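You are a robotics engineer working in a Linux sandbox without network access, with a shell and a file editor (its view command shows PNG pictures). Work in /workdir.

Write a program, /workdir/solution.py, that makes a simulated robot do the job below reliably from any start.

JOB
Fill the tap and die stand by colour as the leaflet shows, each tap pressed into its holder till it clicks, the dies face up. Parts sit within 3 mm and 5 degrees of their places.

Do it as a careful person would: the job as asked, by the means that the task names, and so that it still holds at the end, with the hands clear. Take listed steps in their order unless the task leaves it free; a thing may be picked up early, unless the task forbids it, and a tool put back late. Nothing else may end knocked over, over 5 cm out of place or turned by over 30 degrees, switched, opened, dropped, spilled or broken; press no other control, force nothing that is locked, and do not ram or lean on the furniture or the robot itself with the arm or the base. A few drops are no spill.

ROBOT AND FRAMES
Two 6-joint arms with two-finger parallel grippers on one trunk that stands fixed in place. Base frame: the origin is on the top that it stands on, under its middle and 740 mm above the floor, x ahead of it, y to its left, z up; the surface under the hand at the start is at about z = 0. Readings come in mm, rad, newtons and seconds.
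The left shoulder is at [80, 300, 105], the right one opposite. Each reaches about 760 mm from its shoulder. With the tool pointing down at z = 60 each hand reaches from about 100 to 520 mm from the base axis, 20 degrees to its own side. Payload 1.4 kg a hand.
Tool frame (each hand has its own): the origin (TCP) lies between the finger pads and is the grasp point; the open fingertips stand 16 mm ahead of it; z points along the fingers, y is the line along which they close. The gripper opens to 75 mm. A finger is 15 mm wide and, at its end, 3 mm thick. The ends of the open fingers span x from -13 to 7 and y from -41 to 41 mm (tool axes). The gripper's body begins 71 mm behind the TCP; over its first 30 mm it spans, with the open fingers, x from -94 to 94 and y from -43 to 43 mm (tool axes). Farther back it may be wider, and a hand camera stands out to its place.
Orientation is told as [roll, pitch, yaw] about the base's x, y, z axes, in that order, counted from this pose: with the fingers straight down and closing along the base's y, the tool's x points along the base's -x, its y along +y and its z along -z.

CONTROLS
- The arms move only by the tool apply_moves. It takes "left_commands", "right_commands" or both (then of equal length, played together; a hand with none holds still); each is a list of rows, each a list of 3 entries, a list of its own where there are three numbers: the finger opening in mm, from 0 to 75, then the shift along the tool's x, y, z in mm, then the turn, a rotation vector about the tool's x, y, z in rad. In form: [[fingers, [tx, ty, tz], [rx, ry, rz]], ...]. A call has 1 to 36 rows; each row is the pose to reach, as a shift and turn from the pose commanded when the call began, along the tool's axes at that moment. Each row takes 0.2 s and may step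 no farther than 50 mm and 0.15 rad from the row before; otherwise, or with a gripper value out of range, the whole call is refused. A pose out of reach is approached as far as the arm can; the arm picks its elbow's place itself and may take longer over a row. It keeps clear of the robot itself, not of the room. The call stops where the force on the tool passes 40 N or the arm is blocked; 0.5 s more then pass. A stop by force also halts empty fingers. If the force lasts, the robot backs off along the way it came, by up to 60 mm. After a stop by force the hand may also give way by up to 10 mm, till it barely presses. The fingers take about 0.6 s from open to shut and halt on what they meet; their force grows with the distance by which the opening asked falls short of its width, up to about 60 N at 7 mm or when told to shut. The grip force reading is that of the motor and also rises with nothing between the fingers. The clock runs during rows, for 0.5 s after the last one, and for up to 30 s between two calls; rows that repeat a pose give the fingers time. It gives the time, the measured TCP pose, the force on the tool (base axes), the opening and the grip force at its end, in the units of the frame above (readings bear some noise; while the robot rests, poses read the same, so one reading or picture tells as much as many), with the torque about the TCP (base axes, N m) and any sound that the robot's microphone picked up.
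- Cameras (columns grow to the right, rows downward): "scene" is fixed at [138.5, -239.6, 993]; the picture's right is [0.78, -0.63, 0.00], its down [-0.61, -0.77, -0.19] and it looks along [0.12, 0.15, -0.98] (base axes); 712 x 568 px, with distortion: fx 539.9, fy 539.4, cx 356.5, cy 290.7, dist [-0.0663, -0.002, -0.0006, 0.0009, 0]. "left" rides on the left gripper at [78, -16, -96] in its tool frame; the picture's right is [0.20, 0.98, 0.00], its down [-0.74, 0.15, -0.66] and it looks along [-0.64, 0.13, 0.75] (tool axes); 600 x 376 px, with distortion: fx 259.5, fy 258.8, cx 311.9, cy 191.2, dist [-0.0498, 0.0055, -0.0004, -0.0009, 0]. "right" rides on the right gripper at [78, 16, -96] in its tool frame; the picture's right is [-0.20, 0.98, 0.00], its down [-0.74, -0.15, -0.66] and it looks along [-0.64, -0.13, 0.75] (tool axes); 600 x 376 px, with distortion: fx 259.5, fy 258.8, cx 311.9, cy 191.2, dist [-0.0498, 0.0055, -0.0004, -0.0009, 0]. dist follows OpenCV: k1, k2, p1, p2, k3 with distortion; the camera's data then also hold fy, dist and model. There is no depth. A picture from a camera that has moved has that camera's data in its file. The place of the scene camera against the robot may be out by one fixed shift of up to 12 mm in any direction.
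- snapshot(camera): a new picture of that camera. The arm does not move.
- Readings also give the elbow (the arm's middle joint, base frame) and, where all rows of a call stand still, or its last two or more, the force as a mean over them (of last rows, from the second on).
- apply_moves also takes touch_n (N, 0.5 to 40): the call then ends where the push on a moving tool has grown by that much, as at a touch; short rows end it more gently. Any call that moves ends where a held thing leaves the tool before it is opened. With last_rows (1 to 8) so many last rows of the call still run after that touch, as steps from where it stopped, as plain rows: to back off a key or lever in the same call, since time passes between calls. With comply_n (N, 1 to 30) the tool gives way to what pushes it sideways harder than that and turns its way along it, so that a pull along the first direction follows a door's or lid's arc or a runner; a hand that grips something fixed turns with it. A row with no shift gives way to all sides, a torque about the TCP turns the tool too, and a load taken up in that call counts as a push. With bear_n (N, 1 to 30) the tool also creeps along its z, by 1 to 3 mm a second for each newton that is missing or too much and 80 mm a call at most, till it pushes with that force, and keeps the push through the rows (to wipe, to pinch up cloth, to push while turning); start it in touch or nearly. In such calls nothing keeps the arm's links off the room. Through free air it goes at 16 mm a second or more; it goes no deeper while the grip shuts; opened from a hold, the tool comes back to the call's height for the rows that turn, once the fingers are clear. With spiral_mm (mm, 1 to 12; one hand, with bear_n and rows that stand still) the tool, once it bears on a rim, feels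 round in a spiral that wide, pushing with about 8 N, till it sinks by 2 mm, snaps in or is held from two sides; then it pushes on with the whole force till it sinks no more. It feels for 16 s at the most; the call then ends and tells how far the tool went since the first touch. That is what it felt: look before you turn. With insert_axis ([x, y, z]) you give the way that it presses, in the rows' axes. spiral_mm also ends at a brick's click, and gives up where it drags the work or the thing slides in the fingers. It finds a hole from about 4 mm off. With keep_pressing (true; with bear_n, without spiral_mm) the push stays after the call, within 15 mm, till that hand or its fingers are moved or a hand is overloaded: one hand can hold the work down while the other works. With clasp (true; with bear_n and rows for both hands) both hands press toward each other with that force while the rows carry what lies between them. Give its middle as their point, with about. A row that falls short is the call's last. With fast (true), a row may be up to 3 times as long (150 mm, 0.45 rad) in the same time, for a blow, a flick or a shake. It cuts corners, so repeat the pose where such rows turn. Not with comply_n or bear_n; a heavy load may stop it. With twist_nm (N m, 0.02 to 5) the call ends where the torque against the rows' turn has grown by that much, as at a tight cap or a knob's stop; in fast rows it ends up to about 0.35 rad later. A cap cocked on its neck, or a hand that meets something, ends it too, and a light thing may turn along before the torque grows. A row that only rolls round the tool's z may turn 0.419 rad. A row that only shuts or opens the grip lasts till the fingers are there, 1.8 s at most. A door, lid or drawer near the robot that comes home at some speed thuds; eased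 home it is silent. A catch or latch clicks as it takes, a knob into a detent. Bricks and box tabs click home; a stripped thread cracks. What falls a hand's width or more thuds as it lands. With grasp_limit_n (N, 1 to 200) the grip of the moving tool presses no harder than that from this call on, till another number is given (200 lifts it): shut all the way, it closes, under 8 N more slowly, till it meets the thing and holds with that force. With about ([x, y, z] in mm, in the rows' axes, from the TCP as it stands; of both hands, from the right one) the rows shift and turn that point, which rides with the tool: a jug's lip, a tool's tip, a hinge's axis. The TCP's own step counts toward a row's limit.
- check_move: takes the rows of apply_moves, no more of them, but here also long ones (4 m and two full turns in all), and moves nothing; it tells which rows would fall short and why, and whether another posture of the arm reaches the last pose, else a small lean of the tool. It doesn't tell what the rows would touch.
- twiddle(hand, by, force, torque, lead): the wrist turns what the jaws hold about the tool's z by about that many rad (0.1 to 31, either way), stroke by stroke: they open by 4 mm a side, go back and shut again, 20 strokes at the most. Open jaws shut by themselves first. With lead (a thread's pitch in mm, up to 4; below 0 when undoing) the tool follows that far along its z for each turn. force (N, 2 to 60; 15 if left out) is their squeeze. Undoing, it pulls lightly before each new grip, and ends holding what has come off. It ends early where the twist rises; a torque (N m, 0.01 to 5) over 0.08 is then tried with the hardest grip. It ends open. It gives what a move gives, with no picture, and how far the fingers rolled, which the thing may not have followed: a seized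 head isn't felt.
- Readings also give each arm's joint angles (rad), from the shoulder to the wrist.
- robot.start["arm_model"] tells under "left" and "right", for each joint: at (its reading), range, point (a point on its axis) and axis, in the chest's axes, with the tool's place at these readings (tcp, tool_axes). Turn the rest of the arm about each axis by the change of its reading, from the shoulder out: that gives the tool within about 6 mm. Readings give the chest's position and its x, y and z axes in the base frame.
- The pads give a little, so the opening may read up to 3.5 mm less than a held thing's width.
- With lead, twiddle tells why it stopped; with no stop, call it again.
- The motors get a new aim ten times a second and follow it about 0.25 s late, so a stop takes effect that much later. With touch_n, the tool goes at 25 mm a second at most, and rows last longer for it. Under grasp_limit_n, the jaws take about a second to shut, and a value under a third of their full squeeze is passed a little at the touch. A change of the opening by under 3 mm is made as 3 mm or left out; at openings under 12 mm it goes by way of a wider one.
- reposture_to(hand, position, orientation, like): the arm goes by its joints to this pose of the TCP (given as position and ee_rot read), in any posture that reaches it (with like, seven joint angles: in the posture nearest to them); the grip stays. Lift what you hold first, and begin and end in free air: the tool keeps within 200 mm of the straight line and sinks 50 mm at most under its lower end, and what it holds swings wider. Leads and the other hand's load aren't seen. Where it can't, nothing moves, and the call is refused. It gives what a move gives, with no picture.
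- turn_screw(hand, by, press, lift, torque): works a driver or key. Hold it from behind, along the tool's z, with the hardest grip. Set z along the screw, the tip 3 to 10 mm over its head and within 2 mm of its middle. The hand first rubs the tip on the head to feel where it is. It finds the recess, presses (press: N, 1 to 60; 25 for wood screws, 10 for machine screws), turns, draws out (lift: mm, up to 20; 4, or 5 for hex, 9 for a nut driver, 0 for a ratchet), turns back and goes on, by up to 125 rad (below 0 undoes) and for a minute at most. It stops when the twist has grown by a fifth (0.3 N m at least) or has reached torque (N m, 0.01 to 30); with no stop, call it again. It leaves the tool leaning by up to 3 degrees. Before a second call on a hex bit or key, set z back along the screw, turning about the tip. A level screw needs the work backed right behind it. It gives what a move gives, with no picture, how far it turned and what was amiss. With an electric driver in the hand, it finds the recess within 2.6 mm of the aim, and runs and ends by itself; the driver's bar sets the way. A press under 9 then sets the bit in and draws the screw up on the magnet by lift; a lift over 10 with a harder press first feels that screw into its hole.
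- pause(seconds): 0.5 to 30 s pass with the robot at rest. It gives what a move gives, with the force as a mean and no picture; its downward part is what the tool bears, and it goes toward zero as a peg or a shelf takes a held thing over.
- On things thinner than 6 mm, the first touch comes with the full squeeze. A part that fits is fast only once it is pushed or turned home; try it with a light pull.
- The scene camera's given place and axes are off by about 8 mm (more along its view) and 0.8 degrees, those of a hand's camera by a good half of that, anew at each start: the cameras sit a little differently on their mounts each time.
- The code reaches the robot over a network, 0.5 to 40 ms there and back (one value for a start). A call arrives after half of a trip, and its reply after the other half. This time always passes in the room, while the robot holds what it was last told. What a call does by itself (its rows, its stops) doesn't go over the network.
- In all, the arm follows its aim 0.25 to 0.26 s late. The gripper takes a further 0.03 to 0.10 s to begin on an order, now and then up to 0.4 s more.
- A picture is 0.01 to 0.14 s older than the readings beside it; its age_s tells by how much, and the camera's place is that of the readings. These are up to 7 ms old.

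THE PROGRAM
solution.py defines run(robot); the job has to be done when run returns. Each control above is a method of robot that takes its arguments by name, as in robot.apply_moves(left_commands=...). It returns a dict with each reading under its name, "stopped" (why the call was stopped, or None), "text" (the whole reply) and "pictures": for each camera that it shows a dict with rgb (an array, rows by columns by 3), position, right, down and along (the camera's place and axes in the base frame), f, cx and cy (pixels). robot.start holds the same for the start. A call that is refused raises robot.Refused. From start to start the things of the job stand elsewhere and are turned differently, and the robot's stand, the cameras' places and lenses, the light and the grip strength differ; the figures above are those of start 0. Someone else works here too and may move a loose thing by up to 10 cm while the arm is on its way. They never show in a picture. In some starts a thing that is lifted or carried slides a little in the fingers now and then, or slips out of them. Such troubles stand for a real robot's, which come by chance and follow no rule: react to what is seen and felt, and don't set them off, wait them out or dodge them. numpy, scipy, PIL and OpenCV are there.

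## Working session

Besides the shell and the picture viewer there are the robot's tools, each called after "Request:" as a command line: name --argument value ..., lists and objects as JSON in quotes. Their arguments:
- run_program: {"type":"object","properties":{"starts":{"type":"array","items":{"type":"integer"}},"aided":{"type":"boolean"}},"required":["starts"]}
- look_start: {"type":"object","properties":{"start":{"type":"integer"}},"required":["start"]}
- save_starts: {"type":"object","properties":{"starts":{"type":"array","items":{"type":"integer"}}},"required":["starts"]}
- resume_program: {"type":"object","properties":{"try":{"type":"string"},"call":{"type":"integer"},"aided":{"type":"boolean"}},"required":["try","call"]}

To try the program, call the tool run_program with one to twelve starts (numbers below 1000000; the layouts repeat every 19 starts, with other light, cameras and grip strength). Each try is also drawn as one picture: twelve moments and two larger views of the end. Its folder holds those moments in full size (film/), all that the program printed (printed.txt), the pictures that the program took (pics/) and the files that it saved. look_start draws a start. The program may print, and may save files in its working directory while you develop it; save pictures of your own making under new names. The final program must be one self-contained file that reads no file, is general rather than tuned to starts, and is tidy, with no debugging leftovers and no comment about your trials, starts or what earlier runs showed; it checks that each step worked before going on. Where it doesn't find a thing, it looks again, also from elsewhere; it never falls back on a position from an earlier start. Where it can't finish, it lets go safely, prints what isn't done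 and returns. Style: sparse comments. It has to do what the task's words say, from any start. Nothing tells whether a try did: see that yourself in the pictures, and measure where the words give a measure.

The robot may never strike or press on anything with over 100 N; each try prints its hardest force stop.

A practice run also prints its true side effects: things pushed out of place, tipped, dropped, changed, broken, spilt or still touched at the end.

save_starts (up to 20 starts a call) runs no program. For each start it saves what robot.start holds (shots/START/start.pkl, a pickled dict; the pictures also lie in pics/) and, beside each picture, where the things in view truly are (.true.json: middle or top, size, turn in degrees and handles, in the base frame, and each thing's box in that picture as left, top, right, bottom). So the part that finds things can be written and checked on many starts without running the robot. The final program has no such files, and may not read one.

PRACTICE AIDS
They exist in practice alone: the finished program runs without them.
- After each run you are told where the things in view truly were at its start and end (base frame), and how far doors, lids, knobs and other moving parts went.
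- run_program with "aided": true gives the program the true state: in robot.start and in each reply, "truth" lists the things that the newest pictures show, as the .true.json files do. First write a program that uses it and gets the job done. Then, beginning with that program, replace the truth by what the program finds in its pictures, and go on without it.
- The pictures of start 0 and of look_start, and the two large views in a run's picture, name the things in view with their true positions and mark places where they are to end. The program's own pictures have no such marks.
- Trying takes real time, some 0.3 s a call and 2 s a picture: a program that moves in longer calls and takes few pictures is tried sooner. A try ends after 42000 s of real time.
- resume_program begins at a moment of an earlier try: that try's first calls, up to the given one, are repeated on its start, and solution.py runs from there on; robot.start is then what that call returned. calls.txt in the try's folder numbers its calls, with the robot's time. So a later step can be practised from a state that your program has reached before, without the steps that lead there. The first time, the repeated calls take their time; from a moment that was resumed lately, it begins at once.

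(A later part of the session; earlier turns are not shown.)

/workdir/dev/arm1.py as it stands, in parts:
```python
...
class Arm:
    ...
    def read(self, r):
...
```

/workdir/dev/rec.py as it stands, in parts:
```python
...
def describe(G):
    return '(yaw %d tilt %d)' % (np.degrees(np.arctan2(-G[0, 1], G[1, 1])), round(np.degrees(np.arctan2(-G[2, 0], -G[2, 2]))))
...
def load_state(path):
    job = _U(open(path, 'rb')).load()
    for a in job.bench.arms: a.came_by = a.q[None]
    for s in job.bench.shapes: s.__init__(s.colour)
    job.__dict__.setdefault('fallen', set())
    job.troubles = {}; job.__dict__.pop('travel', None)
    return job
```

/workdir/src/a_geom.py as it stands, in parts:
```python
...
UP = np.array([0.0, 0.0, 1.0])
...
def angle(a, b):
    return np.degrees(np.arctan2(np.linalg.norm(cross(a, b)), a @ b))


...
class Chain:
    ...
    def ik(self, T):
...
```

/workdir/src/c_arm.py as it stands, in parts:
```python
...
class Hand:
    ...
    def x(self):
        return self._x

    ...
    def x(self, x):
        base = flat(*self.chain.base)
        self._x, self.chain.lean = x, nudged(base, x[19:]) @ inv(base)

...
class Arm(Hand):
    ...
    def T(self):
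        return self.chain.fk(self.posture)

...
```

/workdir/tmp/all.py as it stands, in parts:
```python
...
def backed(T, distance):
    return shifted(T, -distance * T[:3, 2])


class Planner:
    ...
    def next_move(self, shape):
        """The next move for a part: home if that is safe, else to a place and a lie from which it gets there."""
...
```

```bash
cd /workdir && export OMP_NUM_THREADS=1 OPENBLAS_NUM_THREADS=1 && cat > dev/t111.py <<'E'
exec(open('/workdir/dev/lib.py').read())
import cProfile,pstats
job=load_state('/workdir/runs/060_start705/state_361.pkl')
b=job.bench; pl=job.planner
print([s.name for s in job.done])
for s,t in b.things.items(): print(s.name,t.T[:3,3],round(angle(t.T[:3,2],UP)))
print(len(pl.failed))
for G in pl.failed:
    for a in b.arms[:1]:
        print(describe(G),G[:3,3],a.chain.ik(G), a.chain.ik(backed(G,45)))
s=[s for s in b.shapes if s.name=='green holder'][0]
t=time.time()
pr=cProfile.Profile(); pr.enable()
m=pl.next_move(s)
pr.disable()
print(time.time()-t,m.cost,m.arm and (m.arm.side,describe(m.grasp),m.target[:3,3],m.waist))
pstats.Stats(pr).sort_stats('cumtime').print_stats(22)
for k,v in pl.known.items(): print(k[0],len(v),[round(x.cost,1) for x in sorted(v,key=lambda m:m.cost)])
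E
python3 dev/t111.py 2>&1 | cut -c1-190
```

```text
['red die', 'yellow holder', 'red holder', 'blue holder', 'yellow die', 'green die', 'blue die']
yellow tap [463.89  -4.13   5.  ] 0
red tap [333.97   9.92   5.  ] 0
green tap [530.19 -11.88   5.  ] 0
blue tap [399.14   2.93   5.  ] 0
yellow die [ 356.38 -100.59   22.  ] 0
red die [ 355.16 -165.99   22.  ] 0
blue die [ 353.55 -304.78   22.  ] 0
green die [ 354.11 -232.65   22.  ] 0
yellow holder [ 415.69 -101.56    6.  ] 0
red holder [ 414.78 -166.54    6.  ] 0
green holder [ 119.49 -318.84   45.4 ] 180
blue holder [ 412.93 -305.37    6.  ] 0
13
(yaw 72 tilt 10) [257.04  51.    21.63] [ 1.06  0.57  1.51  0.9   1.51 -0.21] [ 1.05  0.5   1.43  1.05  1.51 -0.21]
(yaw -17 tilt -42) [ 127.94 -318.75   28.39] [-0.21  0.32  2.34  1.26  1.66  0.21] [-0.2   0.32  2.16  1.44  1.65  0.22]
(yaw -24 tilt -42) [ 127.34 -320.97   28.58] [-0.35  0.31  2.34  1.26  1.59  0.13] [-0.34  0.31  2.16  1.43  1.59  0.13]
(yaw -24 tilt -30) [ 126.05 -318.92   28.49] [-0.25  0.09  2.43  1.2   1.66  0.25] [-0.24  0.08  2.25  1.38  1.65  0.27]
(yaw -31 tilt -42) [ 127.03 -321.91   28.58] [-0.43  0.3   2.34  1.26  1.57  0.16] [-0.43  0.31  2.16  1.43  1.57  0.16]
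(yaw -31 tilt -18) [ 123.96 -318.64   27.76] [-0.27 -0.15  2.51  1.16  1.67  0.33] [-0.25 -0.16  2.34  1.35  1.66  0.35]
(yaw -24 tilt -42) [ 127.89 -319.78   28.39] [-0.3   0.32  2.34  1.26  1.63  0.23] [-0.29  0.32  2.15  1.44  1.63  0.24]
(yaw -17 tilt -42) [ 127.94 -318.75   28.39] [-0.21  0.32  2.34  1.26  1.66  0.21] [-0.2   0.32  2.16  1.44  1.65  0.22]
(yaw -31 tilt -18) [ 123.96 -318.64   27.76] [-0.27 -0.15  2.51  1.16  1.67  0.33] [-0.25 -0.16  2.34  1.35  1.66  0.35]
(yaw -31 tilt -42) [ 127.03 -321.91   28.58] [-0.43  0.3   2.34  1.26  1.57  0.16] [-0.43  0.31  2.16  1.43  1.57  0.16]
(yaw -31 tilt -30) [ 125.99 -319.72   28.49] [-0.33  0.09  2.42  1.2   1.64  0.29] [-0.32  0.09  2.25  1.39  1.63  0.3 ]
(yaw -17 tilt -42) [ 127.94 -318.75   28.39] [-0.21  0.32  2.34  1.26  1.66  0.21] [-0.2   0.32  2.16  1.44  1.65  0.22]
(yaw -31 tilt -18) [ 123.96 -318.64   27.76] [-0.27 -0.15  2.51  1.16  1.67  0.33] [-0.25 -0.16  2.34  1.35  1.66  0.35]
88.42090153694153 256.17272405741596 ('right', '(yaw -31 tilt -42)', array([195.  , -25.98,  18.9 ]), 30.0)
         85622857 function calls (85449886 primitive calls) in 88.421 seconds

   Ordered by: cumulative time
   List reduced from 241 to 22 due to restriction <22>

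   ncalls  tottime  percall  cumtime  percall filename:lineno(function)
        1    0.001    0.001   88.421   88.421 /workdir/tmp/all.py:1725(next_move)
       87    0.002    0.000   84.161    0.967 /workdir/tmp/all.py:1715(cheapest)
      548    0.027    0.000   84.159    0.154 /workdir/tmp/all.py:1682(direct)
     9705    3.331    0.000   83.124    0.009 /workdir/tmp/all.py:1610(cheapest_pose)
     9281    0.060    0.000   83.045    0.009 /workdir/tmp/all.py:1623(best_line)
     9495    0.079    0.000   82.164    0.009 /workdir/tmp/all.py:1626(price)
    11164    0.150    0.000   55.683    0.005 /workdir/tmp/all.py:1663(placing)
   642161    8.427    0.000   35.556    0.000 /workdir/tmp/all.py:45(rotvec)
     9705    0.303    0.000   31.773    0.003 /workdir/tmp/all.py:1564(costs)
     1098    0.026    0.000   28.440    0.026 /workdir/tmp/all.py:1639(grasps)
     4816    2.301    0.000   19.676    0.004 /workdir/tmp/all.py:1537(clearance)
  1620284    1.248    0.000   11.401    0.000 /workdir/tmp/all.py:37(norm)
   198832    5.518    0.000   10.721    0.000 /workdir/tmp/all.py:160(ik)
    49397    0.255    0.000   10.656    0.000 /workdir/tmp/all.py:178(postures)
  4786587    8.461    0.000    8.461    0.000 {method 'reduce' of 'numpy.ufunc' objects}
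    19264    1.948    0.000    4.303    0.000 /workdir/tmp/all.py:142(frames)
     9632    0.414    0.000    4.236    0.000 /workdir/tmp/all.py:1049(balls)
        2    0.023    0.012    4.228    2.114 /workdir/tmp/all.py:1653(cramped_grasps)


right 4 [np.float64(225.4), np.float64(231.2), np.float64(244.4), np.float64(248.5)]
left 4 [np.float64(inf), np.float64(inf), np.float64(inf), np.float64(inf)]
right 14 [np.float64(0.6), np.float64(0.7), np.float64(0.8), np.float64(1.0), np.float64(1.0), np.float64(1.2), np.float64(1.6), np.float64(1.9), np.float64(2.3), np.float64(2.7), np.float64
left 14 [np.float64(0.1), np.float64(0.2), np.float64(1.0), np.float64(1.4), np.float64(1.6), np.float64(2.0), np.float64(2.0), np.float64(2.2), np.float64(2.6), np.float64(2.7), np.float64(
right 14 [np.float64(0.2), np.float64(0.3), np.float64(0.3), np.float64(0.4), np.float64(0.5), np.float64(0.6), np.float64(0.7), np.float64(0.7), np.float64(1.2), np.float64(1.7), np.float64
left 14 [np.float64(0.1), np.float64(0.1), np.float64(0.2), np.float64(0.3), np.float64(0.4), np.float64(0.4), np.float64(0.7), np.float64(1.1), np.float64(1.7), np.float64(1.8), np.float64(
right 13 [np.float64(0.5), np.float64(0.5), np.float64(0.6), np.float64(0.6), np.float64(0.6), np.float64(0.7), np.float64(0.8), np.float64(1.2), np.float64(1.5), np.float64(2.8), np.float64
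left 13 [np.float64(0.1), np.float64(0.1), np.float64(0.2), np.float64(0.3), np.float64(0.6), np.float64(0.8), np.float64(1.1), np.float64(1.3), np.float64(1.3), np.float64(1.8), np.float64(
right 13 [np.float64(0.1), np.float64(0.1), np.float64(0.2), np.float64(0.3), np.float64(0.4), np.float64(0.4), np.float64(0.8), np.float64(1.2), np.float64(1.3), np.float64(1.7), np.float64
left 11 [np.float64(0.1), np.float64(0.1), np.float64(0.2), np.float64(0.3), np.float64(0.4), np.float64(0.5), np.float64(0.7), np.float64(1.1), np.float64(1.7), np.float64(2.6), np.float64(
right 14 [np.float64(0.2), np.float64(0.2), np.float64(0.3), np.float64(0.3), np.float64(0.5), np.float64(0.6), np.float64(0.7), np.float64(0.9), np.float64(1.5), np.float64(2.3), np.float64
left 14 [np.float64(0.2), np.float64(0.2), np.float64(0.3), np.float64(0.3), np.float64(0.5), np.float64(0.9), np.float64(1.6), np.float64(1.8), np.float64(2.3), np.float64(2.4), np.float64(
right 14 [np.float64(0.1), np.float64(0.1), np.float64(0.2), np.float64(0.2), np.float64(0.5), np.float64(1.0), np.float64(1.3), np.float64(1.8), np.float64(2.0), np.float64(2.6), np.float64
left 14 [np.float64(0.2), np.float64(0.3), np.float64(0.3), np.float64(0.4), np.float64(0.6), np.float64(0.7), np.float64(0.9), np.float64(1.0), np.float64(1.3), np.float64(2.1), np.float64(
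right 7 [np.float64(1.8), np.float64(2.2), np.float64(3.3), np.float64(3.5), np.float64(6.2), np.float64(7.2), np.float64(7.8)]
left 8 [np.float64(1.8), np.float64(4.6), np.float64(6.9), np.float64(9.0), np.float64(17.3), np.float64(17.3), np.float64(19.1), np.float64(36.6)]
right 9 [np.float64(1.0), np.float64(1.2), np.float64(1.4), np.float64(1.6), np.float64(1.7), np.float64(2.1), np.float64(4.8), np.float64(10.3), np.float64(24.4)]
left 12 [np.float64(2.1), np.float64(2.5), np.float64(2.7), np.float64(2.9), np.float64(3.2), np.float64(3.6), np.float64(3.8), np.float64(5.0), np.float64(5.8), np.float64(6.8), np.float64(
right 14 [np.float64(3.1), np.float64(3.3), np.float64(3.4), np.float64(3.4), np.float64(3.4), np.float64(3.7), np.float64(3.8), np.float64(3.9), np.float64(4.6), np.float64(4.8), np.float64
left 11 [np.float64(1.7), np.float64(2.3), np.float64(2.4), np.float64(2.7), np.float64(3.0), np.float64(3.9), np.float64(4.8), np.float64(5.1), np.float64(5.8), np.float64(6.2), np.float64(
right 9 [np.float64(1.0), np.float64(1.7), np.float64(2.1), np.float64(2.2), np.float64(2.6), np.float64(2.8), np.float64(3.7), np.float64(5.1), np.float64(9.6)]
left 8 [np.float64(2.0), np.float64(2.1), np.float64(2.1), np.float64(2.7), np.float64(3.2), np.float64(5.3), np.float64(8.6), np.float64(16.2)]
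right 8 [np.float64(1.0), np.float64(1.0), np.float64(1.2), np.float64(1.4), np.float64(1.7), np.float64(2.1), np.float64(4.8), np.float64(12.1)]
left 17 [np.float64(0.2), np.float64(0.4), np.float64(0.8), np.float64(2.1), np.float64(2.5), np.float64(2.7), np.float64(2.9), np.float64(3.2), np.float64(3.5), np.float64(3.6), np.float64(
right 14 [np.float64(2.2), np.float64(2.3), np.float64(2.5), np.float64(2.9), np.float64(3.1), np.float64(3.3), np.float64(3.3), np.float64(3.4), np.float64(3.8), np.float64(3.9), np.float64
left 18 [np.float64(0.7), np.float64(0.7), np.float64(1.0), np.float64(1.4), np.float64(1.7), np.float64(2.0), np.float64(2.2), np.float64(2.3), np.float64(3.0), np.float64(3.3), np.float64(
right 7 [np.float64(1.8), np.float64(2.2), np.float64(3.3), np.float64(3.5), np.float64(6.2), np.float64(7.2), np.float64(7.8)]
left 8 [np.float64(1.1), np.float64(1.2), np.float64(1.7), np.float64(1.8), np.float64(1.8), np.float64(4.6), np.float64(6.4), np.float64(6.9)]
right 9 [np.float64(0.8), np.float64(1.0), np.float64(1.2), np.float64(1.4), np.float64(1.7), np.float64(2.2), np.float64(4.8), np.float64(5.8), np.float64(10.3)]
left 12 [np.float64(2.1), np.float64(2.5), np.float64(2.7), np.float64(2.9), np.float64(3.2), np.float64(3.6), np.float64(3.8), np.float64(5.0), np.float64(5.8), np.float64(6.8), np.float64(
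right 14 [np.float64(2.0), np.float64(2.2), np.float64(2.6), np.float64(2.9), np.float64(3.1), np.float64(3.3), np.float64(3.3), np.float64(3.3), np.float64(3.8), np.float64(3.9), np.float64
left 11 [np.float64(1.7), np.float64(2.3), np.float64(2.4), np.float64(2.7), np.float64(3.0), np.float64(3.9), np.float64(4.8), np.float64(5.1), np.float64(5.8), np.float64(6.2), np.float64(
right 9 [np.float64(1.0), np.float64(1.7), np.float64(2.1), np.float64(2.2), np.float64(2.6), np.float64(2.8), np.float64(3.7), np.float64(5.1), np.float64(9.6)]
left 9 [np.float64(1.8), np.float64(2.0), np.float64(2.1), np.float64(2.7), np.float64(3.2), np.float64(3.2), np.float64(3.8), np.float64(8.6), np.float64(24.4)]
right 8 [np.float64(1.0), np.float64(1.0), np.float64(1.2), np.float64(1.4), np.float64(1.7), np.float64(2.1), np.float64(4.8), np.float64(12.1)]
left 17 [np.float64(0.2), np.float64(0.4), np.float64(0.8), np.float64(2.1), np.float64(2.5), np.float64(2.7), np.float64(2.9), np.float64(3.2), np.float64(3.5), np.float64(3.6), np.float64(
right 14 [np.float64(2.2), np.float64(2.3), np.float64(2.5), np.float64(2.9), np.float64(3.1), np.float64(3.3), np.float64(3.3), np.float64(3.4), np.float64(3.8), np.float64(3.9), np.float64
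left 18 [np.float64(0.7), np.float64(0.7), np.float64(1.0), np.float64(2.2), np.float64(3.3), np.float64(3.3), np.float64(3.7), np.float64(3.7), np.float64(4.0), np.float64(4.1), np.float64(
right 14 [np.float64(0.6), np.float64(0.6), np.float64(0.7), np.float64(0.7), np.float64(0.9), np.float64(1.0), np.float64(1.2), np.float64(1.2), np.float64(1.6), np.float64(1.7), np.float64
left 14 [np.float64(0.4), np.float64(0.5), np.float64(0.6), np.float64(0.6), np.float64(0.8), np.float64(1.0), np.float64(1.1), np.float64(1.2), np.float64(1.6), np.float64(1.8), np.float64(
right 9 [np.float64(0.6), np.float64(0.6), np.float64(1.0), np.float64(1.5), np.float64(1.9), np.float64(2.3), np.float64(2.7), np.float64(4.4), np.float64(7.8)]
left 10 [np.float64(1.9), np.float64(2.0), np.float64(2.1), np.float64(2.6), np.float64(3.2), np.float64(3.8), np.float64(4.7), np.float64(6.3), np.float64(10.7), np.float64(12.2)]
right 10 [np.float64(0.5), np.float64(0.5), np.float64(0.6), np.float64(0.6), np.float64(0.6), np.float64(0.7), np.float64(0.8), np.float64(1.1), np.float64(3.6), np.float64(4.1)]
left 14 [np.float64(1.0), np.float64(1.1), np.float64(1.3), np.float64(1.6), np.float64(1.7), np.float64(1.9), np.float64(2.2), np.float64(2.6), np.float64(3.3), np.float64(4.7), np.float64(
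right 10 [np.float64(0.7), np.float64(0.7), np.float64(0.8), np.float64(0.8), np.float64(0.9), np.float64(1.1), np.float64(1.2), np.float64(1.6), np.float64(3.0), np.float64(4.3)]
left 10 [np.float64(0.4), np.float64(0.5), np.float64(0.6), np.float64(0.6), np.float64(0.8), np.float64(1.0), np.float64(1.2), np.float64(1.6), np.float64(3.1), np.float64(4.2)]
right 12 [np.float64(1.0), np.float64(1.1), np.float64(1.3), np.float64(1.6), np.float64(1.7), np.float64(2.0), np.float64(2.3), np.float64(2.6), np.float64(3.5), np.float64(5.1), np.float64
left 10 [np.float64(0.2), np.float64(0.2), np.float64(0.3), np.float64(0.5), np.float64(0.5), np.float64(0.6), np.float64(0.7), np.float64(2.4), np.float64(4.3), np.float64(17.8)]
right 9 [np.float64(1.9), np.float64(2.0), np.float64(2.1), np.float64(2.7), np.float64(3.2), np.float64(3.9), np.float64(6.1), np.float64(9.7), np.float64(16.1)]
left 10 [np.float64(0.6), np.float64(0.6), np.float64(1.0), np.float64(1.5), np.float64(1.9), np.float64(2.5), np.float64(2.5), np.float64(3.9), np.float64(7.6), np.float64(9.4)]
right 14 [np.float64(0.7), np.float64(0.7), np.float64(0.8), np.float64(0.9), np.float64(1.0), np.float64(1.1), np.float64(1.2), np.float64(1.3), np.float64(1.7), np.float64(1.7), np.float64
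left 14 [np.float64(0.4), np.float64(0.5), np.float64(0.6), np.float64(0.7), np.float64(0.8), np.float64(1.0), np.float64(1.2), np.float64(1.2), np.float64(1.6), np.float64(1.8), np.float64(
right 9 [np.float64(0.6), np.float64(0.6), np.float64(1.0), np.float64(1.5), np.float64(1.9), np.float64(2.3), np.float64(2.7), np.float64(4.4), np.float64(7.8)]
left 10 [np.float64(1.9), np.float64(2.0), np.float64(2.1), np.float64(2.6), np.float64(3.2), np.float64(3.8), np.float64(4.7), np.float64(6.3), np.float64(10.7), np.float64(12.2)]
right 10 [np.float64(0.5), np.float64(0.5), np.float64(0.6), np.float64(0.6), np.float64(0.6), np.float64(0.7), np.float64(0.8), np.float64(1.1), np.float64(3.6), np.float64(4.1)]
left 14 [np.float64(1.0), np.float64(1.1), np.float64(1.3), np.float64(1.6), np.float64(1.7), np.float64(1.9), np.float64(2.2), np.float64(2.6), np.float64(3.3), np.float64(4.7), np.float64(
right 10 [np.float64(0.7), np.float64(0.7), np.float64(0.8), np.float64(0.8), np.float64(0.9), np.float64(1.1), np.float64(1.2), np.float64(1.6), np.float64(3.0), np.float64(4.3)]
left 10 [np.float64(0.4), np.float64(0.5), np.float64(0.6), np.float64(0.6), np.float64(0.8), np.float64(1.0), np.float64(1.2), np.float64(1.6), np.float64(3.1), np.float64(4.2)]
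right 12 [np.float64(1.0), np.float64(1.1), np.float64(1.3), np.float64(1.6), np.float64(1.7), np.float64(2.0), np.float64(2.3), np.float64(2.6), np.float64(3.5), np.float64(5.1), np.float64
left 10 [np.float64(0.2), np.float64(0.2), np.float64(0.3), np.float64(0.5), np.float64(0.5), np.float64(0.6), np.float64(0.7), np.float64(2.4), np.float64(4.3), np.float64(17.8)]
< truncated lines 119-144 >
...t64(5.5)]
right 8 [np.float64(0.9), np.float64(1.2), np.float64(1.7), np.float64(2.8), np.float64(4.5), np.float64(6.2), np.float64(8.3), np.float64(19.9)]
left 10 [np.float64(1.4), np.float64(1.6), np.float64(1.9), np.float64(2.2), np.float64(2.5), np.float64(2.6), np.float64(3.8), np.float64(5.5), np.float64(12.1), np.float64(30.1)]
right 10 [np.float64(0.3), np.float64(0.4), np.float64(0.5), np.float64(0.6), np.float64(0.8), np.float64(0.9), np.float64(1.1), np.float64(1.6), np.float64(4.2), np.float64(6.6)]
left 7 [np.float64(2.1), np.float64(2.4), np.float64(2.8), np.float64(3.6), np.float64(4.9), np.float64(6.8), np.float64(8.3)]
right 9 [np.float64(0.2), np.float64(0.3), np.float64(0.4), np.float64(0.5), np.float64(0.6), np.float64(1.4), np.float64(1.6), np.float64(20.2), np.float64(27.2)]
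left 9 [np.float64(1.1), np.float64(1.2), np.float64(1.5), np.float64(1.5), np.float64(1.8), np.float64(2.1), np.float64(2.4), np.float64(3.1), np.float64(5.7)]
right 10 [np.float64(0.5), np.float64(0.6), np.float64(0.7), np.float64(0.9), np.float64(1.1), np.float64(1.3), np.float64(1.3), np.float64(1.6), np.float64(2.1), np.float64(4.8)]
left 9 [np.float64(0.4), np.float64(0.5), np.float64(0.6), np.float64(0.8), np.float64(0.9), np.float64(1.1), np.float64(1.5), np.float64(1.6), np.float64(4.1)]
right 12 [np.float64(1.2), np.float64(1.2), np.float64(1.4), np.float64(1.6), np.float64(2.0), np.float64(2.2), np.float64(2.4), np.float64(3.0), np.float64(5.0), np.float64(5.6), np.float64
left 9 [np.float64(0.3), np.float64(0.3), np.float64(0.4), np.float64(0.5), np.float64(0.6), np.float64(0.7), np.float64(1.1), np.float64(1.4), np.float64(3.6)]
right 11 [np.float64(1.7), np.float64(1.8), np.float64(1.9), np.float64(2.4), np.float64(2.4), np.float64(3.0), np.float64(3.6), np.float64(4.4), np.float64(5.9), np.float64(9.5), np.float64
left 16 [np.float64(0.6), np.float64(0.6), np.float64(1.1), np.float64(1.3), np.float64(1.4), np.float64(1.5), np.float64(1.7), np.float64(1.8), np.float64(2.1), np.float64(2.1), np.float64(
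right 8 [np.float64(0.9), np.float64(1.2), np.float64(1.7), np.float64(2.8), np.float64(4.5), np.float64(6.2), np.float64(8.3), np.float64(19.9)]
left 10 [np.float64(1.4), np.float64(1.6), np.float64(1.9), np.float64(2.2), np.float64(2.5), np.float64(2.6), np.float64(3.8), np.float64(5.5), np.float64(12.1), np.float64(30.1)]
right 10 [np.float64(0.3), np.float64(0.4), np.float64(0.5), np.float64(0.6), np.float64(0.8), np.float64(0.9), np.float64(1.1), np.float64(1.6), np.float64(4.2), np.float64(6.6)]
left 7 [np.float64(2.1), np.float64(2.4), np.float64(2.8), np.float64(3.6), np.float64(4.9), np.float64(6.8), np.float64(8.3)]
right 9 [np.float64(0.2), np.float64(0.3), np.float64(0.4), np.float64(0.5), np.float64(0.6), np.float64(1.4), np.float64(1.6), np.float64(20.2), np.float64(27.2)]
left 9 [np.float64(1.1), np.float64(1.2), np.float64(1.5), np.float64(1.5), np.float64(1.8), np.float64(2.1), np.float64(2.4), np.float64(3.1), np.float64(5.7)]
right 10 [np.float64(0.5), np.float64(0.6), np.float64(0.7), np.float64(0.9), np.float64(1.1), np.float64(1.3), np.float64(1.3), np.float64(1.6), np.float64(2.1), np.float64(4.8)]
left 9 [np.float64(0.4), np.float64(0.5), np.float64(0.6), np.float64(0.8), np.float64(0.9), np.float64(1.1), np.float64(1.5), np.float64(1.6), np.float64(4.1)]
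right 12 [np.float64(1.2), np.float64(1.2), np.float64(1.4), np.float64(1.6), np.float64(2.0), np.float64(2.2), np.float64(2.4), np.float64(3.0), np.float64(5.0), np.float64(5.6), np.float64
left 9 [np.float64(0.3), np.float64(0.3), np.float64(0.4), np.float64(0.5), np.float64(0.6), np.float64(0.7), np.float64(1.1), np.float64(1.4), np.float64(3.6)]
right 11 [np.float64(1.7), np.float64(1.8), np.float64(1.9), np.float64(2.4), np.float64(2.4), np.float64(3.0), np.float64(3.6), np.float64(4.4), np.float64(5.9), np.float64(9.5), np.float64
left 18 [np.float64(0.6), np.float64(0.6), np.float64(1.0), np.float64(1.2), np.float64(1.4), np.float64(1.4), np.float64(1.5), np.float64(1.8), np.float64(2.0), np.float64(2.1), np.float64(
right 15 [np.float64(1.0), np.float64(1.0), np.float64(1.1), np.float64(1.2), np.float64(1.3), np.float64(1.4), np.float64(1.6), np.float64(1.8), np.float64(2.3), np.float64(2.7), np.float64
left 13 [np.float64(1.0), np.float64(1.0), np.float64(1.1), np.float64(1.1), np.float64(1.3), np.float64(1.8), np.float64(2.4), np.float64(2.6), np.float64(4.0), np.float64(6.6), np.float64(
right 11 [np.float64(2.5), np.float64(2.8), np.float64(3.9), np.float64(5.2), np.float64(6.5), np.float64(12.2), np.float64(12.5), np.float64(24.8), np.float64(26.3), np.float64(33.8), np.fl
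left 13 [np.float64(2.6), np.float64(2.8), np.float64(2.9), np.float64(3.3), np.float64(3.4), np.float64(3.6), np.float64(3.6), np.float64(3.8), np.float64(4.6), np.float64(5.8), np.float64(
right 10 [np.float64(0.3), np.float64(0.4), np.float64(1.1), np.float64(1.9), np.float64(2.5), np.float64(3.6), np.float64(8.1), np.float64(9.7), np.float64(11.3), np.float64(12.3)]
left 11 [np.float64(1.9), np.float64(2.0), np.float64(2.0), np.float64(2.5), np.float64(2.5), np.float64(3.5), np.float64(4.3), np.float64(4.3), np.float64(5.3), np.float64(10.2), np.float64
right 10 [np.float64(0.3), np.float64(0.3), np.float64(0.4), np.float64(0.4), np.float64(0.6), np.float64(0.7), np.float64(0.9), np.float64(1.3), np.float64(2.1), np.float64(3.9)]
left 8 [np.float64(0.3), np.float64(0.3), np.float64(0.4), np.float64(0.4), np.float64(0.6), np.float64(1.1), np.float64(2.1), np.float64(10.1)]
right 11 [np.float64(1.9), np.float64(2.0), np.float64(2.0), np.float64(2.5), np.float64(2.5), np.float64(3.5), np.float64(4.3), np.float64(4.3), np.float64(5.3), np.float64(10.2), np.float6
left 8 [np.float64(0.3), np.float64(0.4), np.float64(1.1), np.float64(2.0), np.float64(2.5), np.float64(3.6), np.float64(7.9), np.float64(32.7)]
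right 14 [np.float64(2.6), np.float64(2.8), np.float64(3.0), np.float64(3.3), np.float64(3.3), np.float64(3.4), np.float64(3.7), np.float64(3.8), np.float64(4.7), np.float64(5.8), np.float64
left 12 [np.float64(1.7), np.float64(1.7), np.float64(1.8), np.float64(2.0), np.float64(2.3), np.float64(2.5), np.float64(2.6), np.float64(2.6), np.float64(5.3), np.float64(9.5), np.float64(
right 15 [np.float64(0.3), np.float64(0.3), np.float64(0.5), np.float64(0.5), np.float64(0.6), np.float64(0.7), np.float64(0.9), np.float64(1.3), np.float64(1.9), np.float64(2.3), np.float64
left 14 [np.float64(0.3), np.float64(0.3), np.float64(0.4), np.float64(0.5), np.float64(0.6), np.float64(0.8), np.float64(2.0), np.float64(2.4), np.float64(4.0), np.float64(4.7), np.float64(
right 12 [np.float64(1.7), np.float64(1.8), np.float64(1.9), np.float64(2.0), np.float64(2.3), np.float64(2.6), np.float64(2.6), np.float64(2.6), np.float64(5.3), np.float64(9.6), np.float64
left 13 [np.float64(2.6), np.float64(2.8), np.float64(2.9), np.float64(3.3), np.float64(3.4), np.float64(3.6), np.float64(3.6), np.float64(3.8), np.float64(4.6), np.float64(5.8), np.float64(
right 10 [np.float64(0.3), np.float64(0.4), np.float64(1.1), np.float64(1.9), np.float64(2.5), np.float64(3.6), np.float64(8.1), np.float64(9.7), np.float64(11.3), np.float64(12.3)]
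left 11 [np.float64(1.9), np.float64(2.0), np.float64(2.0), np.float64(2.5), np.float64(2.5), np.float64(3.5), np.float64(4.3), np.float64(4.3), np.float64(5.3), np.float64(10.2), np.float64
right 10 [np.float64(0.3), np.float64(0.3), np.float64(0.4), np.float64(0.4), np.float64(0.6), np.float64(0.7), np.float64(0.9), np.float64(1.3), np.float64(2.1), np.float64(3.9)]
left 8 [np.float64(0.3), np.float64(0.3), np.float64(0.4), np.float64(0.4), np.float64(0.6), np.float64(1.1), np.float64(2.1), np.float64(10.1)]
right 11 [np.float64(1.9), np.float64(2.0), np.float64(2.0), np.float64(2.5), np.float64(2.5), np.float64(3.5), np.float64(4.3), np.float64(4.3), np.float64(5.3), np.float64(10.2), np.float6
left 8 [np.float64(0.3), np.float64(0.4), np.float64(1.1), np.float64(2.0), np.float64(2.5), np.float64(3.6), np.float64(7.9), np.float64(32.7)]
right 14 [np.float64(2.6), np.float64(2.8), np.float64(3.0), np.float64(3.3), np.float64(3.3), np.float64(3.4), np.float64(3.7), np.float64(3.8), np.float64(4.7), np.float64(5.8), np.float64
left 11 [np.float64(2.5), np.float64(2.8), np.float64(3.9), np.float64(5.2), np.float64(6.4), np.float64(12.1), np.float64(12.4), np.float64(24.8), np.float64(26.3), np.float64(33.9), np.flo
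right 12 [np.float64(1.0), np.float64(1.0), np.float64(1.1), np.float64(1.2), np.float64(1.7), np.float64(1.8), np.float64(4.7), np.float64(5.7), np.float64(6.1), np.float64(14.2), np.float6
left 6 [np.float64(2.0), np.float64(2.2), np.float64(3.2), np.float64(5.1), np.float64(7.7), np.float64(8.0)]
right 17 [np.float64(0.6), np.float64(0.6), np.float64(0.8), np.float64(1.0), np.float64(1.6), np.float64(1.6), np.float64(2.0), np.float64(2.3), np.float64(2.6), np.float64(2.9), np.float64
left 14 [np.float64(2.2), np.float64(2.3), np.float64(2.7), np.float64(2.8), np.float64(2.9), np.float64(3.0), np.float64(3.0), np.float64(3.1), np.float64(3.4), np.float64(3.6), np.float64(
right 8 [np.float64(0.2), np.float64(0.3), np.float64(0.4), np.float64(0.4), np.float64(0.6), np.float64(0.9), np.float64(3.3), np.float64(4.8)]
left 9 [np.float64(0.8), np.float64(1.1), np.float64(1.1), np.float64(1.3), np.float64(1.5), np.float64(1.8), np.float64(2.3), np.float64(5.0), np.float64(12.5)]
right 8 [np.float64(0.3), np.float64(0.4), np.float64(0.4), np.float64(0.7), np.float64(0.9), np.float64(2.8), np.float64(4.5), np.float64(6.5)]
left 9 [np.float64(0.3), np.float64(0.4), np.float64(0.4), np.float64(0.5), np.float64(0.7), np.float64(0.8), np.float64(1.1), np.float64(1.2), np.float64(3.7)]
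right 12 [np.float64(1.4), np.float64(1.7), np.float64(2.0), np.float64(2.1), np.float64(2.4), np.float64(3.0), np.float64(4.8), np.float64(5.2), np.float64(5.8), np.float64(5.8), np.float64
left 16 [np.float64(2.0), np.float64(2.2), np.float64(2.3), np.float64(2.7), np.float64(2.9), np.float64(3.0), np.float64(3.0), np.float64(3.1), np.float64(3.5), np.float64(3.6), np.float64(
right 13 [np.float64(2.2), np.float64(2.5), np.float64(2.8), np.float64(2.9), np.float64(3.2), np.float64(3.3), np.float64(3.3), np.float64(3.6), np.float64(4.0), np.float64(5.2), np.float64
left 10 [np.float64(0.8), np.float64(0.8), np.float64(1.1), np.float64(1.3), np.float64(1.5), np.float64(1.8), np.float64(2.3), np.float64(5.0), np.float64(5.4), np.float64(7.2)]
right 12 [np.float64(0.3), np.float64(0.4), np.float64(0.4), np.float64(0.5), np.float64(0.9), np.float64(1.5), np.float64(1.8), np.float64(4.4), np.float64(4.4), np.float64(4.7), np.float64
left 6 [np.float64(2.0), np.float64(2.2), np.float64(3.2), np.float64(5.1), np.float64(7.7), np.float64(8.0)]
right 18 [np.float64(0.6), np.float64(0.6), np.float64(0.8), np.float64(1.0), np.float64(1.4), np.float64(1.7), np.float64(1.8), np.float64(2.0), np.float64(2.4), np.float64(2.6), np.float64
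left 14 [np.float64(2.2), np.float64(2.3), np.float64(2.7), np.float64(2.8), np.float64(2.9), np.float64(3.0), np.float64(3.0), np.float64(3.1), np.float64(3.4), np.float64(3.6), np.float64(
right 8 [np.float64(0.2), np.float64(0.3), np.float64(0.4), np.float64(0.4), np.float64(0.6), np.float64(0.9), np.float64(3.3), np.float64(4.8)]
left 9 [np.float64(0.8), np.float64(1.1), np.float64(1.1), np.float64(1.3), np.float64(1.5), np.float64(1.8), np.float64(2.3), np.float64(5.0), np.float64(12.5)]
right 8 [np.float64(0.3), np.float64(0.4), np.float64(0.4), np.float64(0.7), np.float64(0.9), np.float64(2.8), np.float64(4.5), np.float64(6.5)]
left 9 [np.float64(0.3), np.float64(0.4), np.float64(0.4), np.float64(0.5), np.float64(0.7), np.float64(0.8), np.float64(1.1), np.float64(1.2), np.float64(3.7)]
right 12 [np.float64(1.4), np.float64(1.7), np.float64(2.0), np.float64(2.1), np.float64(2.4), np.float64(3.0), np.float64(4.8), np.float64(5.2), np.float64(5.8), np.float64(5.8), np.float64
left 16 [np.float64(2.9), np.float64(2.9), np.float64(3.0), np.float64(3.0), np.float64(3.1), np.float64(3.2), np.float64(3.4), np.float64(3.6), np.float64(4.0), np.float64(4.1), np.float64(
right 13 [np.float64(2.2), np.float64(2.5), np.float64(2.8), np.float64(2.9), np.float64(3.2), np.float64(3.3), np.float64(3.3), np.float64(3.6), np.float64(4.0), np.float64(5.2), np.float64
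left 10 [np.float64(0.8), np.float64(1.0), np.float64(1.3), np.float64(1.5), np.float64(1.6), np.float64(1.7), np.float64(2.2), np.float64(4.9), np.float64(7.2), np.float64(29.7)]
right 14 [np.float64(0.8), np.float64(0.9), np.float64(1.0), np.float64(1.1), np.float64(1.3), np.float64(1.9), np.float64(2.1), np.float64(2.3), np.float64(2.8), np.float64(3.4), np.float64
left 14 [np.float64(0.4), np.float64(0.5), np.float64(0.9), np.float64(1.3), np.float64(1.6), np.float64(1.8), np.float64(1.9), np.float64(2.3), np.float64(2.7), np.float64(2.7), np.float64(
right 12 [np.float64(0.6), np.float64(0.6), np.float64(0.7), np.float64(0.8), np.float64(0.8), np.float64(0.8), np.float64(0.9), np.float64(1.5), np.float64(1.7), np.float64(3.4), np.float64
left 14 [np.float64(0.4), np.float64(0.4), np.float64(0.5), np.float64(0.6), np.float64(0.6), np.float64(0.8), np.float64(0.9), np.float64(1.6), np.float64(1.7), np.float64(3.5), np.float64(
right 11 [np.float64(0.8), np.float64(0.8), np.float64(0.9), np.float64(1.0), np.float64(1.0), np.float64(1.1), np.float64(1.4), np.float64(1.6), np.float64(2.4), np.float64(6.5), np.float64
left 13 [np.float64(0.4), np.float64(0.4), np.float64(0.5), np.float64(0.5), np.float64(0.7), np.float64(1.1), np.float64(1.3), np.float64(1.4), np.float64(2.0), np.float64(2.1), np.float64(
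right 13 [np.float64(0.4), np.float64(0.4), np.float64(0.5), np.float64(0.6), np.float64(0.7), np.float64(0.8), np.float64(1.0), np.float64(1.3), np.float64(1.9), np.float64(2.1), np.float64
left 11 [np.float64(0.4), np.float64(0.5), np.float64(0.5), np.float64(0.6), np.float64(0.8), np.float64(0.9), np.float64(1.4), np.float64(1.5), np.float64(2.5), np.float64(6.4), np.float64(
right 14 [np.float64(0.4), np.float64(0.4), np.float64(0.5), np.float64(0.6), np.float64(0.6), np.float64(0.8), np.float64(0.9), np.float64(1.5), np.float64(1.8), np.float64(2.3), np.float64
left 14 [np.float64(0.4), np.float64(0.4), np.float64(0.5), np.float64(0.6), np.float64(0.6), np.float64(1.1), np.float64(1.3), np.float64(1.9), np.float64(2.3), np.float64(2.5), np.float64(
right 14 [np.float64(0.4), np.float64(0.4), np.float64(0.5), np.float64(0.6), np.float64(0.7), np.float64(1.0), np.float64(1.6), np.float64(1.9), np.float64(2.0), np.float64(2.7), np.float64
left 14 [np.float64(0.4), np.float64(0.4), np.float64(0.5), np.float64(0.7), np.float64(0.8), np.float64(0.9), np.float64(1.0), np.float64(1.5), np.float64(2.1), np.float64(2.8), np.float64(
```

```bash
cd /workdir && sed -n 95,191p src/a_geom.py; grep -n "def holds\|def standing_holds" -A12 src/b_vision.py | head -80
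```

```text
def frame(y, z):
    x = unit(cross(y, z))
    return np.c_[x, cross(z, x), z]


def upright(T):
    return T[2, 2] > 0.7


def lying(T):
    return abs(T[2, 2]) <= 0.7


def endwise(held):
    """Whether the fingers close along a part's axis, given its pose in the tool's frame."""
    return abs(held[1, 2]) > 0.7


JOINTS = [0, 1, 3, 4, 5, 6]


class Chain:
    """Kinematics of one arm, referred to its upright posture."""
    ZERO = np.array([0, 0, 0, 0, np.pi / 2, 0])
    lean = np.eye(4)

    def __init__(self, model, chest):
        self.limits = np.array(model["range"])[JOINTS]
        self.zero = np.array(model["at"])[JOINTS]
        self.point = np.array(model["point"])[JOINTS] + chest
        self.axis = unit(np.array(model["axis"])[JOINTS])
        self.tool = pose(Rotation.from_matrix(np.array(model["tool_axes"]).T).as_matrix(), model["tcp"] + chest)
        tool, self.point, axis = self.links(self.ZERO)
        self.zero, self.axis, self.tool = self.ZERO, np.round(axis), pose(None, tool[:3, 3])
        self.base = self.point[0, :2].copy()
        self.point[:, 1] = self.tool[1, 3] = self.base[1]
        self.wrist = np.array([self.point[5, 0], self.base[1], self.point[4, 2]])

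    def links(self, q):
        T, points, axes = self.lean, [], []
        for p, a, turn in zip(self.point, self.axis, q - self.zero):
            points.append(at(T, p))
            axes.append(T[:3, :3] @ a)
            R = rot(a * turn)
            T = T @ pose(R, p - R @ p)
        return T @ self.tool, np.array(points), np.array(axes)

    def frames(self, Q):
        """Each link's displacement from the upright posture, for many postures at once."""
        T, out = self.lean, []
        for p, a, turn in zip(self.point, self.axis, (Q - self.zero).T):
            K, M = cross(np.eye(3), a), np.tile(np.eye(4), (len(Q), 1, 1))
            M[:, :3, :3] += np.sin(turn)[:, None, None] * K + (1 - np.cos(turn))[:, None, None] * (K @ K)
            M[:, :3, 3] = p - M[:, :3, :3] @ p
            T = T @ M
            out.append(T)
        return out

    def fk(self, q):
        return self.links(q)[0]

    def jacobian(self, q, point=(0, 0, 0)):
        T, points, axes = self.links(q)
        return np.vstack([cross(axes, at(T, point) - points).T, axes.T])

    def ik(self, T):
        T = inv(self.lean) @ T
        R, P = T[:3, :3], self.point
        W = T[:3, 3] - R @ (self.tool[:3, 3] - self.wrist)
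        heading = np.arctan2(W[1] - self.base[1], W[0] - self.base[0])
        R = rot(-UP * heading) @ R
        pitch = np.arctan2(R[0, 2], R[2, 2]) % (2 * np.pi)
        swing, roll = -np.arcsin(np.clip(R[1, 2], -1, 1)), np.arctan2(R[1, 0], R[1, 1])
        upper, fore, hand = (complex(d[2], d[0]) for d in (P[2] - P[1], P[3] - P[2], self.wrist - P[3]))
        goal = complex(W[2] - P[1, 2], np.hypot(*(W[:2] - self.base)) - P[1, 0] + P[0, 0]) - hand * np.exp(1j * pitch)
        c = (abs(goal) ** 2 - abs(upper) ** 2 - abs(fore) ** 2) / (2 * abs(upper) * abs(fore))
        if abs(c) > 1:
            return None
        elbow = np.arccos(c) - np.angle(fore / upper)
        shoulder = np.angle(goal / (upper + fore * np.exp(1j * elbow)))
        return self.ZERO + np.array([heading * self.axis[0, 2], shoulder, elbow, pitch - shoulder - elbow,
                                     swing * self.axis[4, 0], roll * self.axis[5, 2]])

    def postures(self, poses):
        """The postures for a line of poses, up to the first that is out of reach."""
        return list(itertools.takewhile(lambda q: q is not None, map(self.ik, poses)))

    def margin(self, q):
        return -1.0 if q is None else min((q - self.limits[:, 0]).min(), (self.limits[:, 1] - q).min())

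    def weight(self, q):
        """Rough gravity torque on each joint, N m."""
        T, points, axes = self.links(q)
        masses = ((1, 1.2, points[1:3].mean(0)), (2, 1.0, points[2:4].mean(0)), (3, 0.45, points[4]),
                  (5, 0.9, at(T, (-35, 0, -100))))
        lever = np.array([sum(m * (p - points[j]) for last, m, p in masses if last >= j) for j in range(6)])
        return -9.81e-3 * (lever[:, 1] * axes[:, 0] - lever[:, 0] * axes[:, 1])
214:    def holds(self):
215-        """All ways to take it when it lies: the waist, the hand's turn from its axis and lean about it, and a cost."""
216-        square = [(self.mark, 0, lean, 20 * lean ** 2) for lean in np.linspace(-0.42, 0.42, 5)] + [(self.mark, np.pi / 2, 0, 2)]
217-        return square + [(self.mark, turn + skew, 0, 10) for turn in (0, np.pi / 2) for skew in (-0.35, 0.35)]
218-
219:    def standing_holds(self):
220-        """The same for a part that stands; the turn counts from the line to the arm's base."""
221-        leans = np.linspace(-1, 1, 5) * min((self.height - 4) / (2 * self.radius + 8), 0.2)
222-        return [(self.mark, turn, lean, 150 * lean ** 2) for turn in np.radians(range(-70, 71, 7)) for lean in leans]
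223-
224-    def laid(self, x, y, z, yaw, sag=0):
225-        """The pose on its side, with the marked spot over (x, y) and the foot dipping by the angle sag."""
226-        T = pose(rot(UP * yaw) @ rot([0, np.pi / 2 - sag, 0]))
227-        return shifted(T, (x, y, z - self.lowest(T)) - T[:3, 2] * (1, 1, 0) * self.mark)
228-
229-    def lowest(self, T):
230-        return T[2, 3] + min(T[2, 2] * end - r * norm(T[:2, 2]) for r, *ends in self.solids for end in ends)
231-
--
333:    def holds(self):
334-        leans = np.linspace(-1, 1, 5) * (self.slim - 3) / (self.radius + 8)
335-        waists = np.linspace(7, self.height - 8, 9)
336-        return [(waist, 0, lean, 12 * (2 * waist / self.height - 1) ** 4 + 80 * lean ** 2) for waist in waists for lean in leans]
337-
338-    def outline(self, eye):
339-        r, z0, z1 = self.slim + 0.1, self.ring, self.ring + 5.6
340-        sides = limbs(eye, self.slim, 16, z0, LIGHT, 8)
341-        sides[:, 10] = 0
342-        return np.vstack([stripe(eye, r, z0, z1, self.colour, 24), limbs(eye, r, z0 + 0.5, z1 - 0.5, self.colour, 4), sides])
343-
344-    def likeness(self, view, T):
345-        """Whether there is metal on both sides of the ring: smooth below it and fluted above."""
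```

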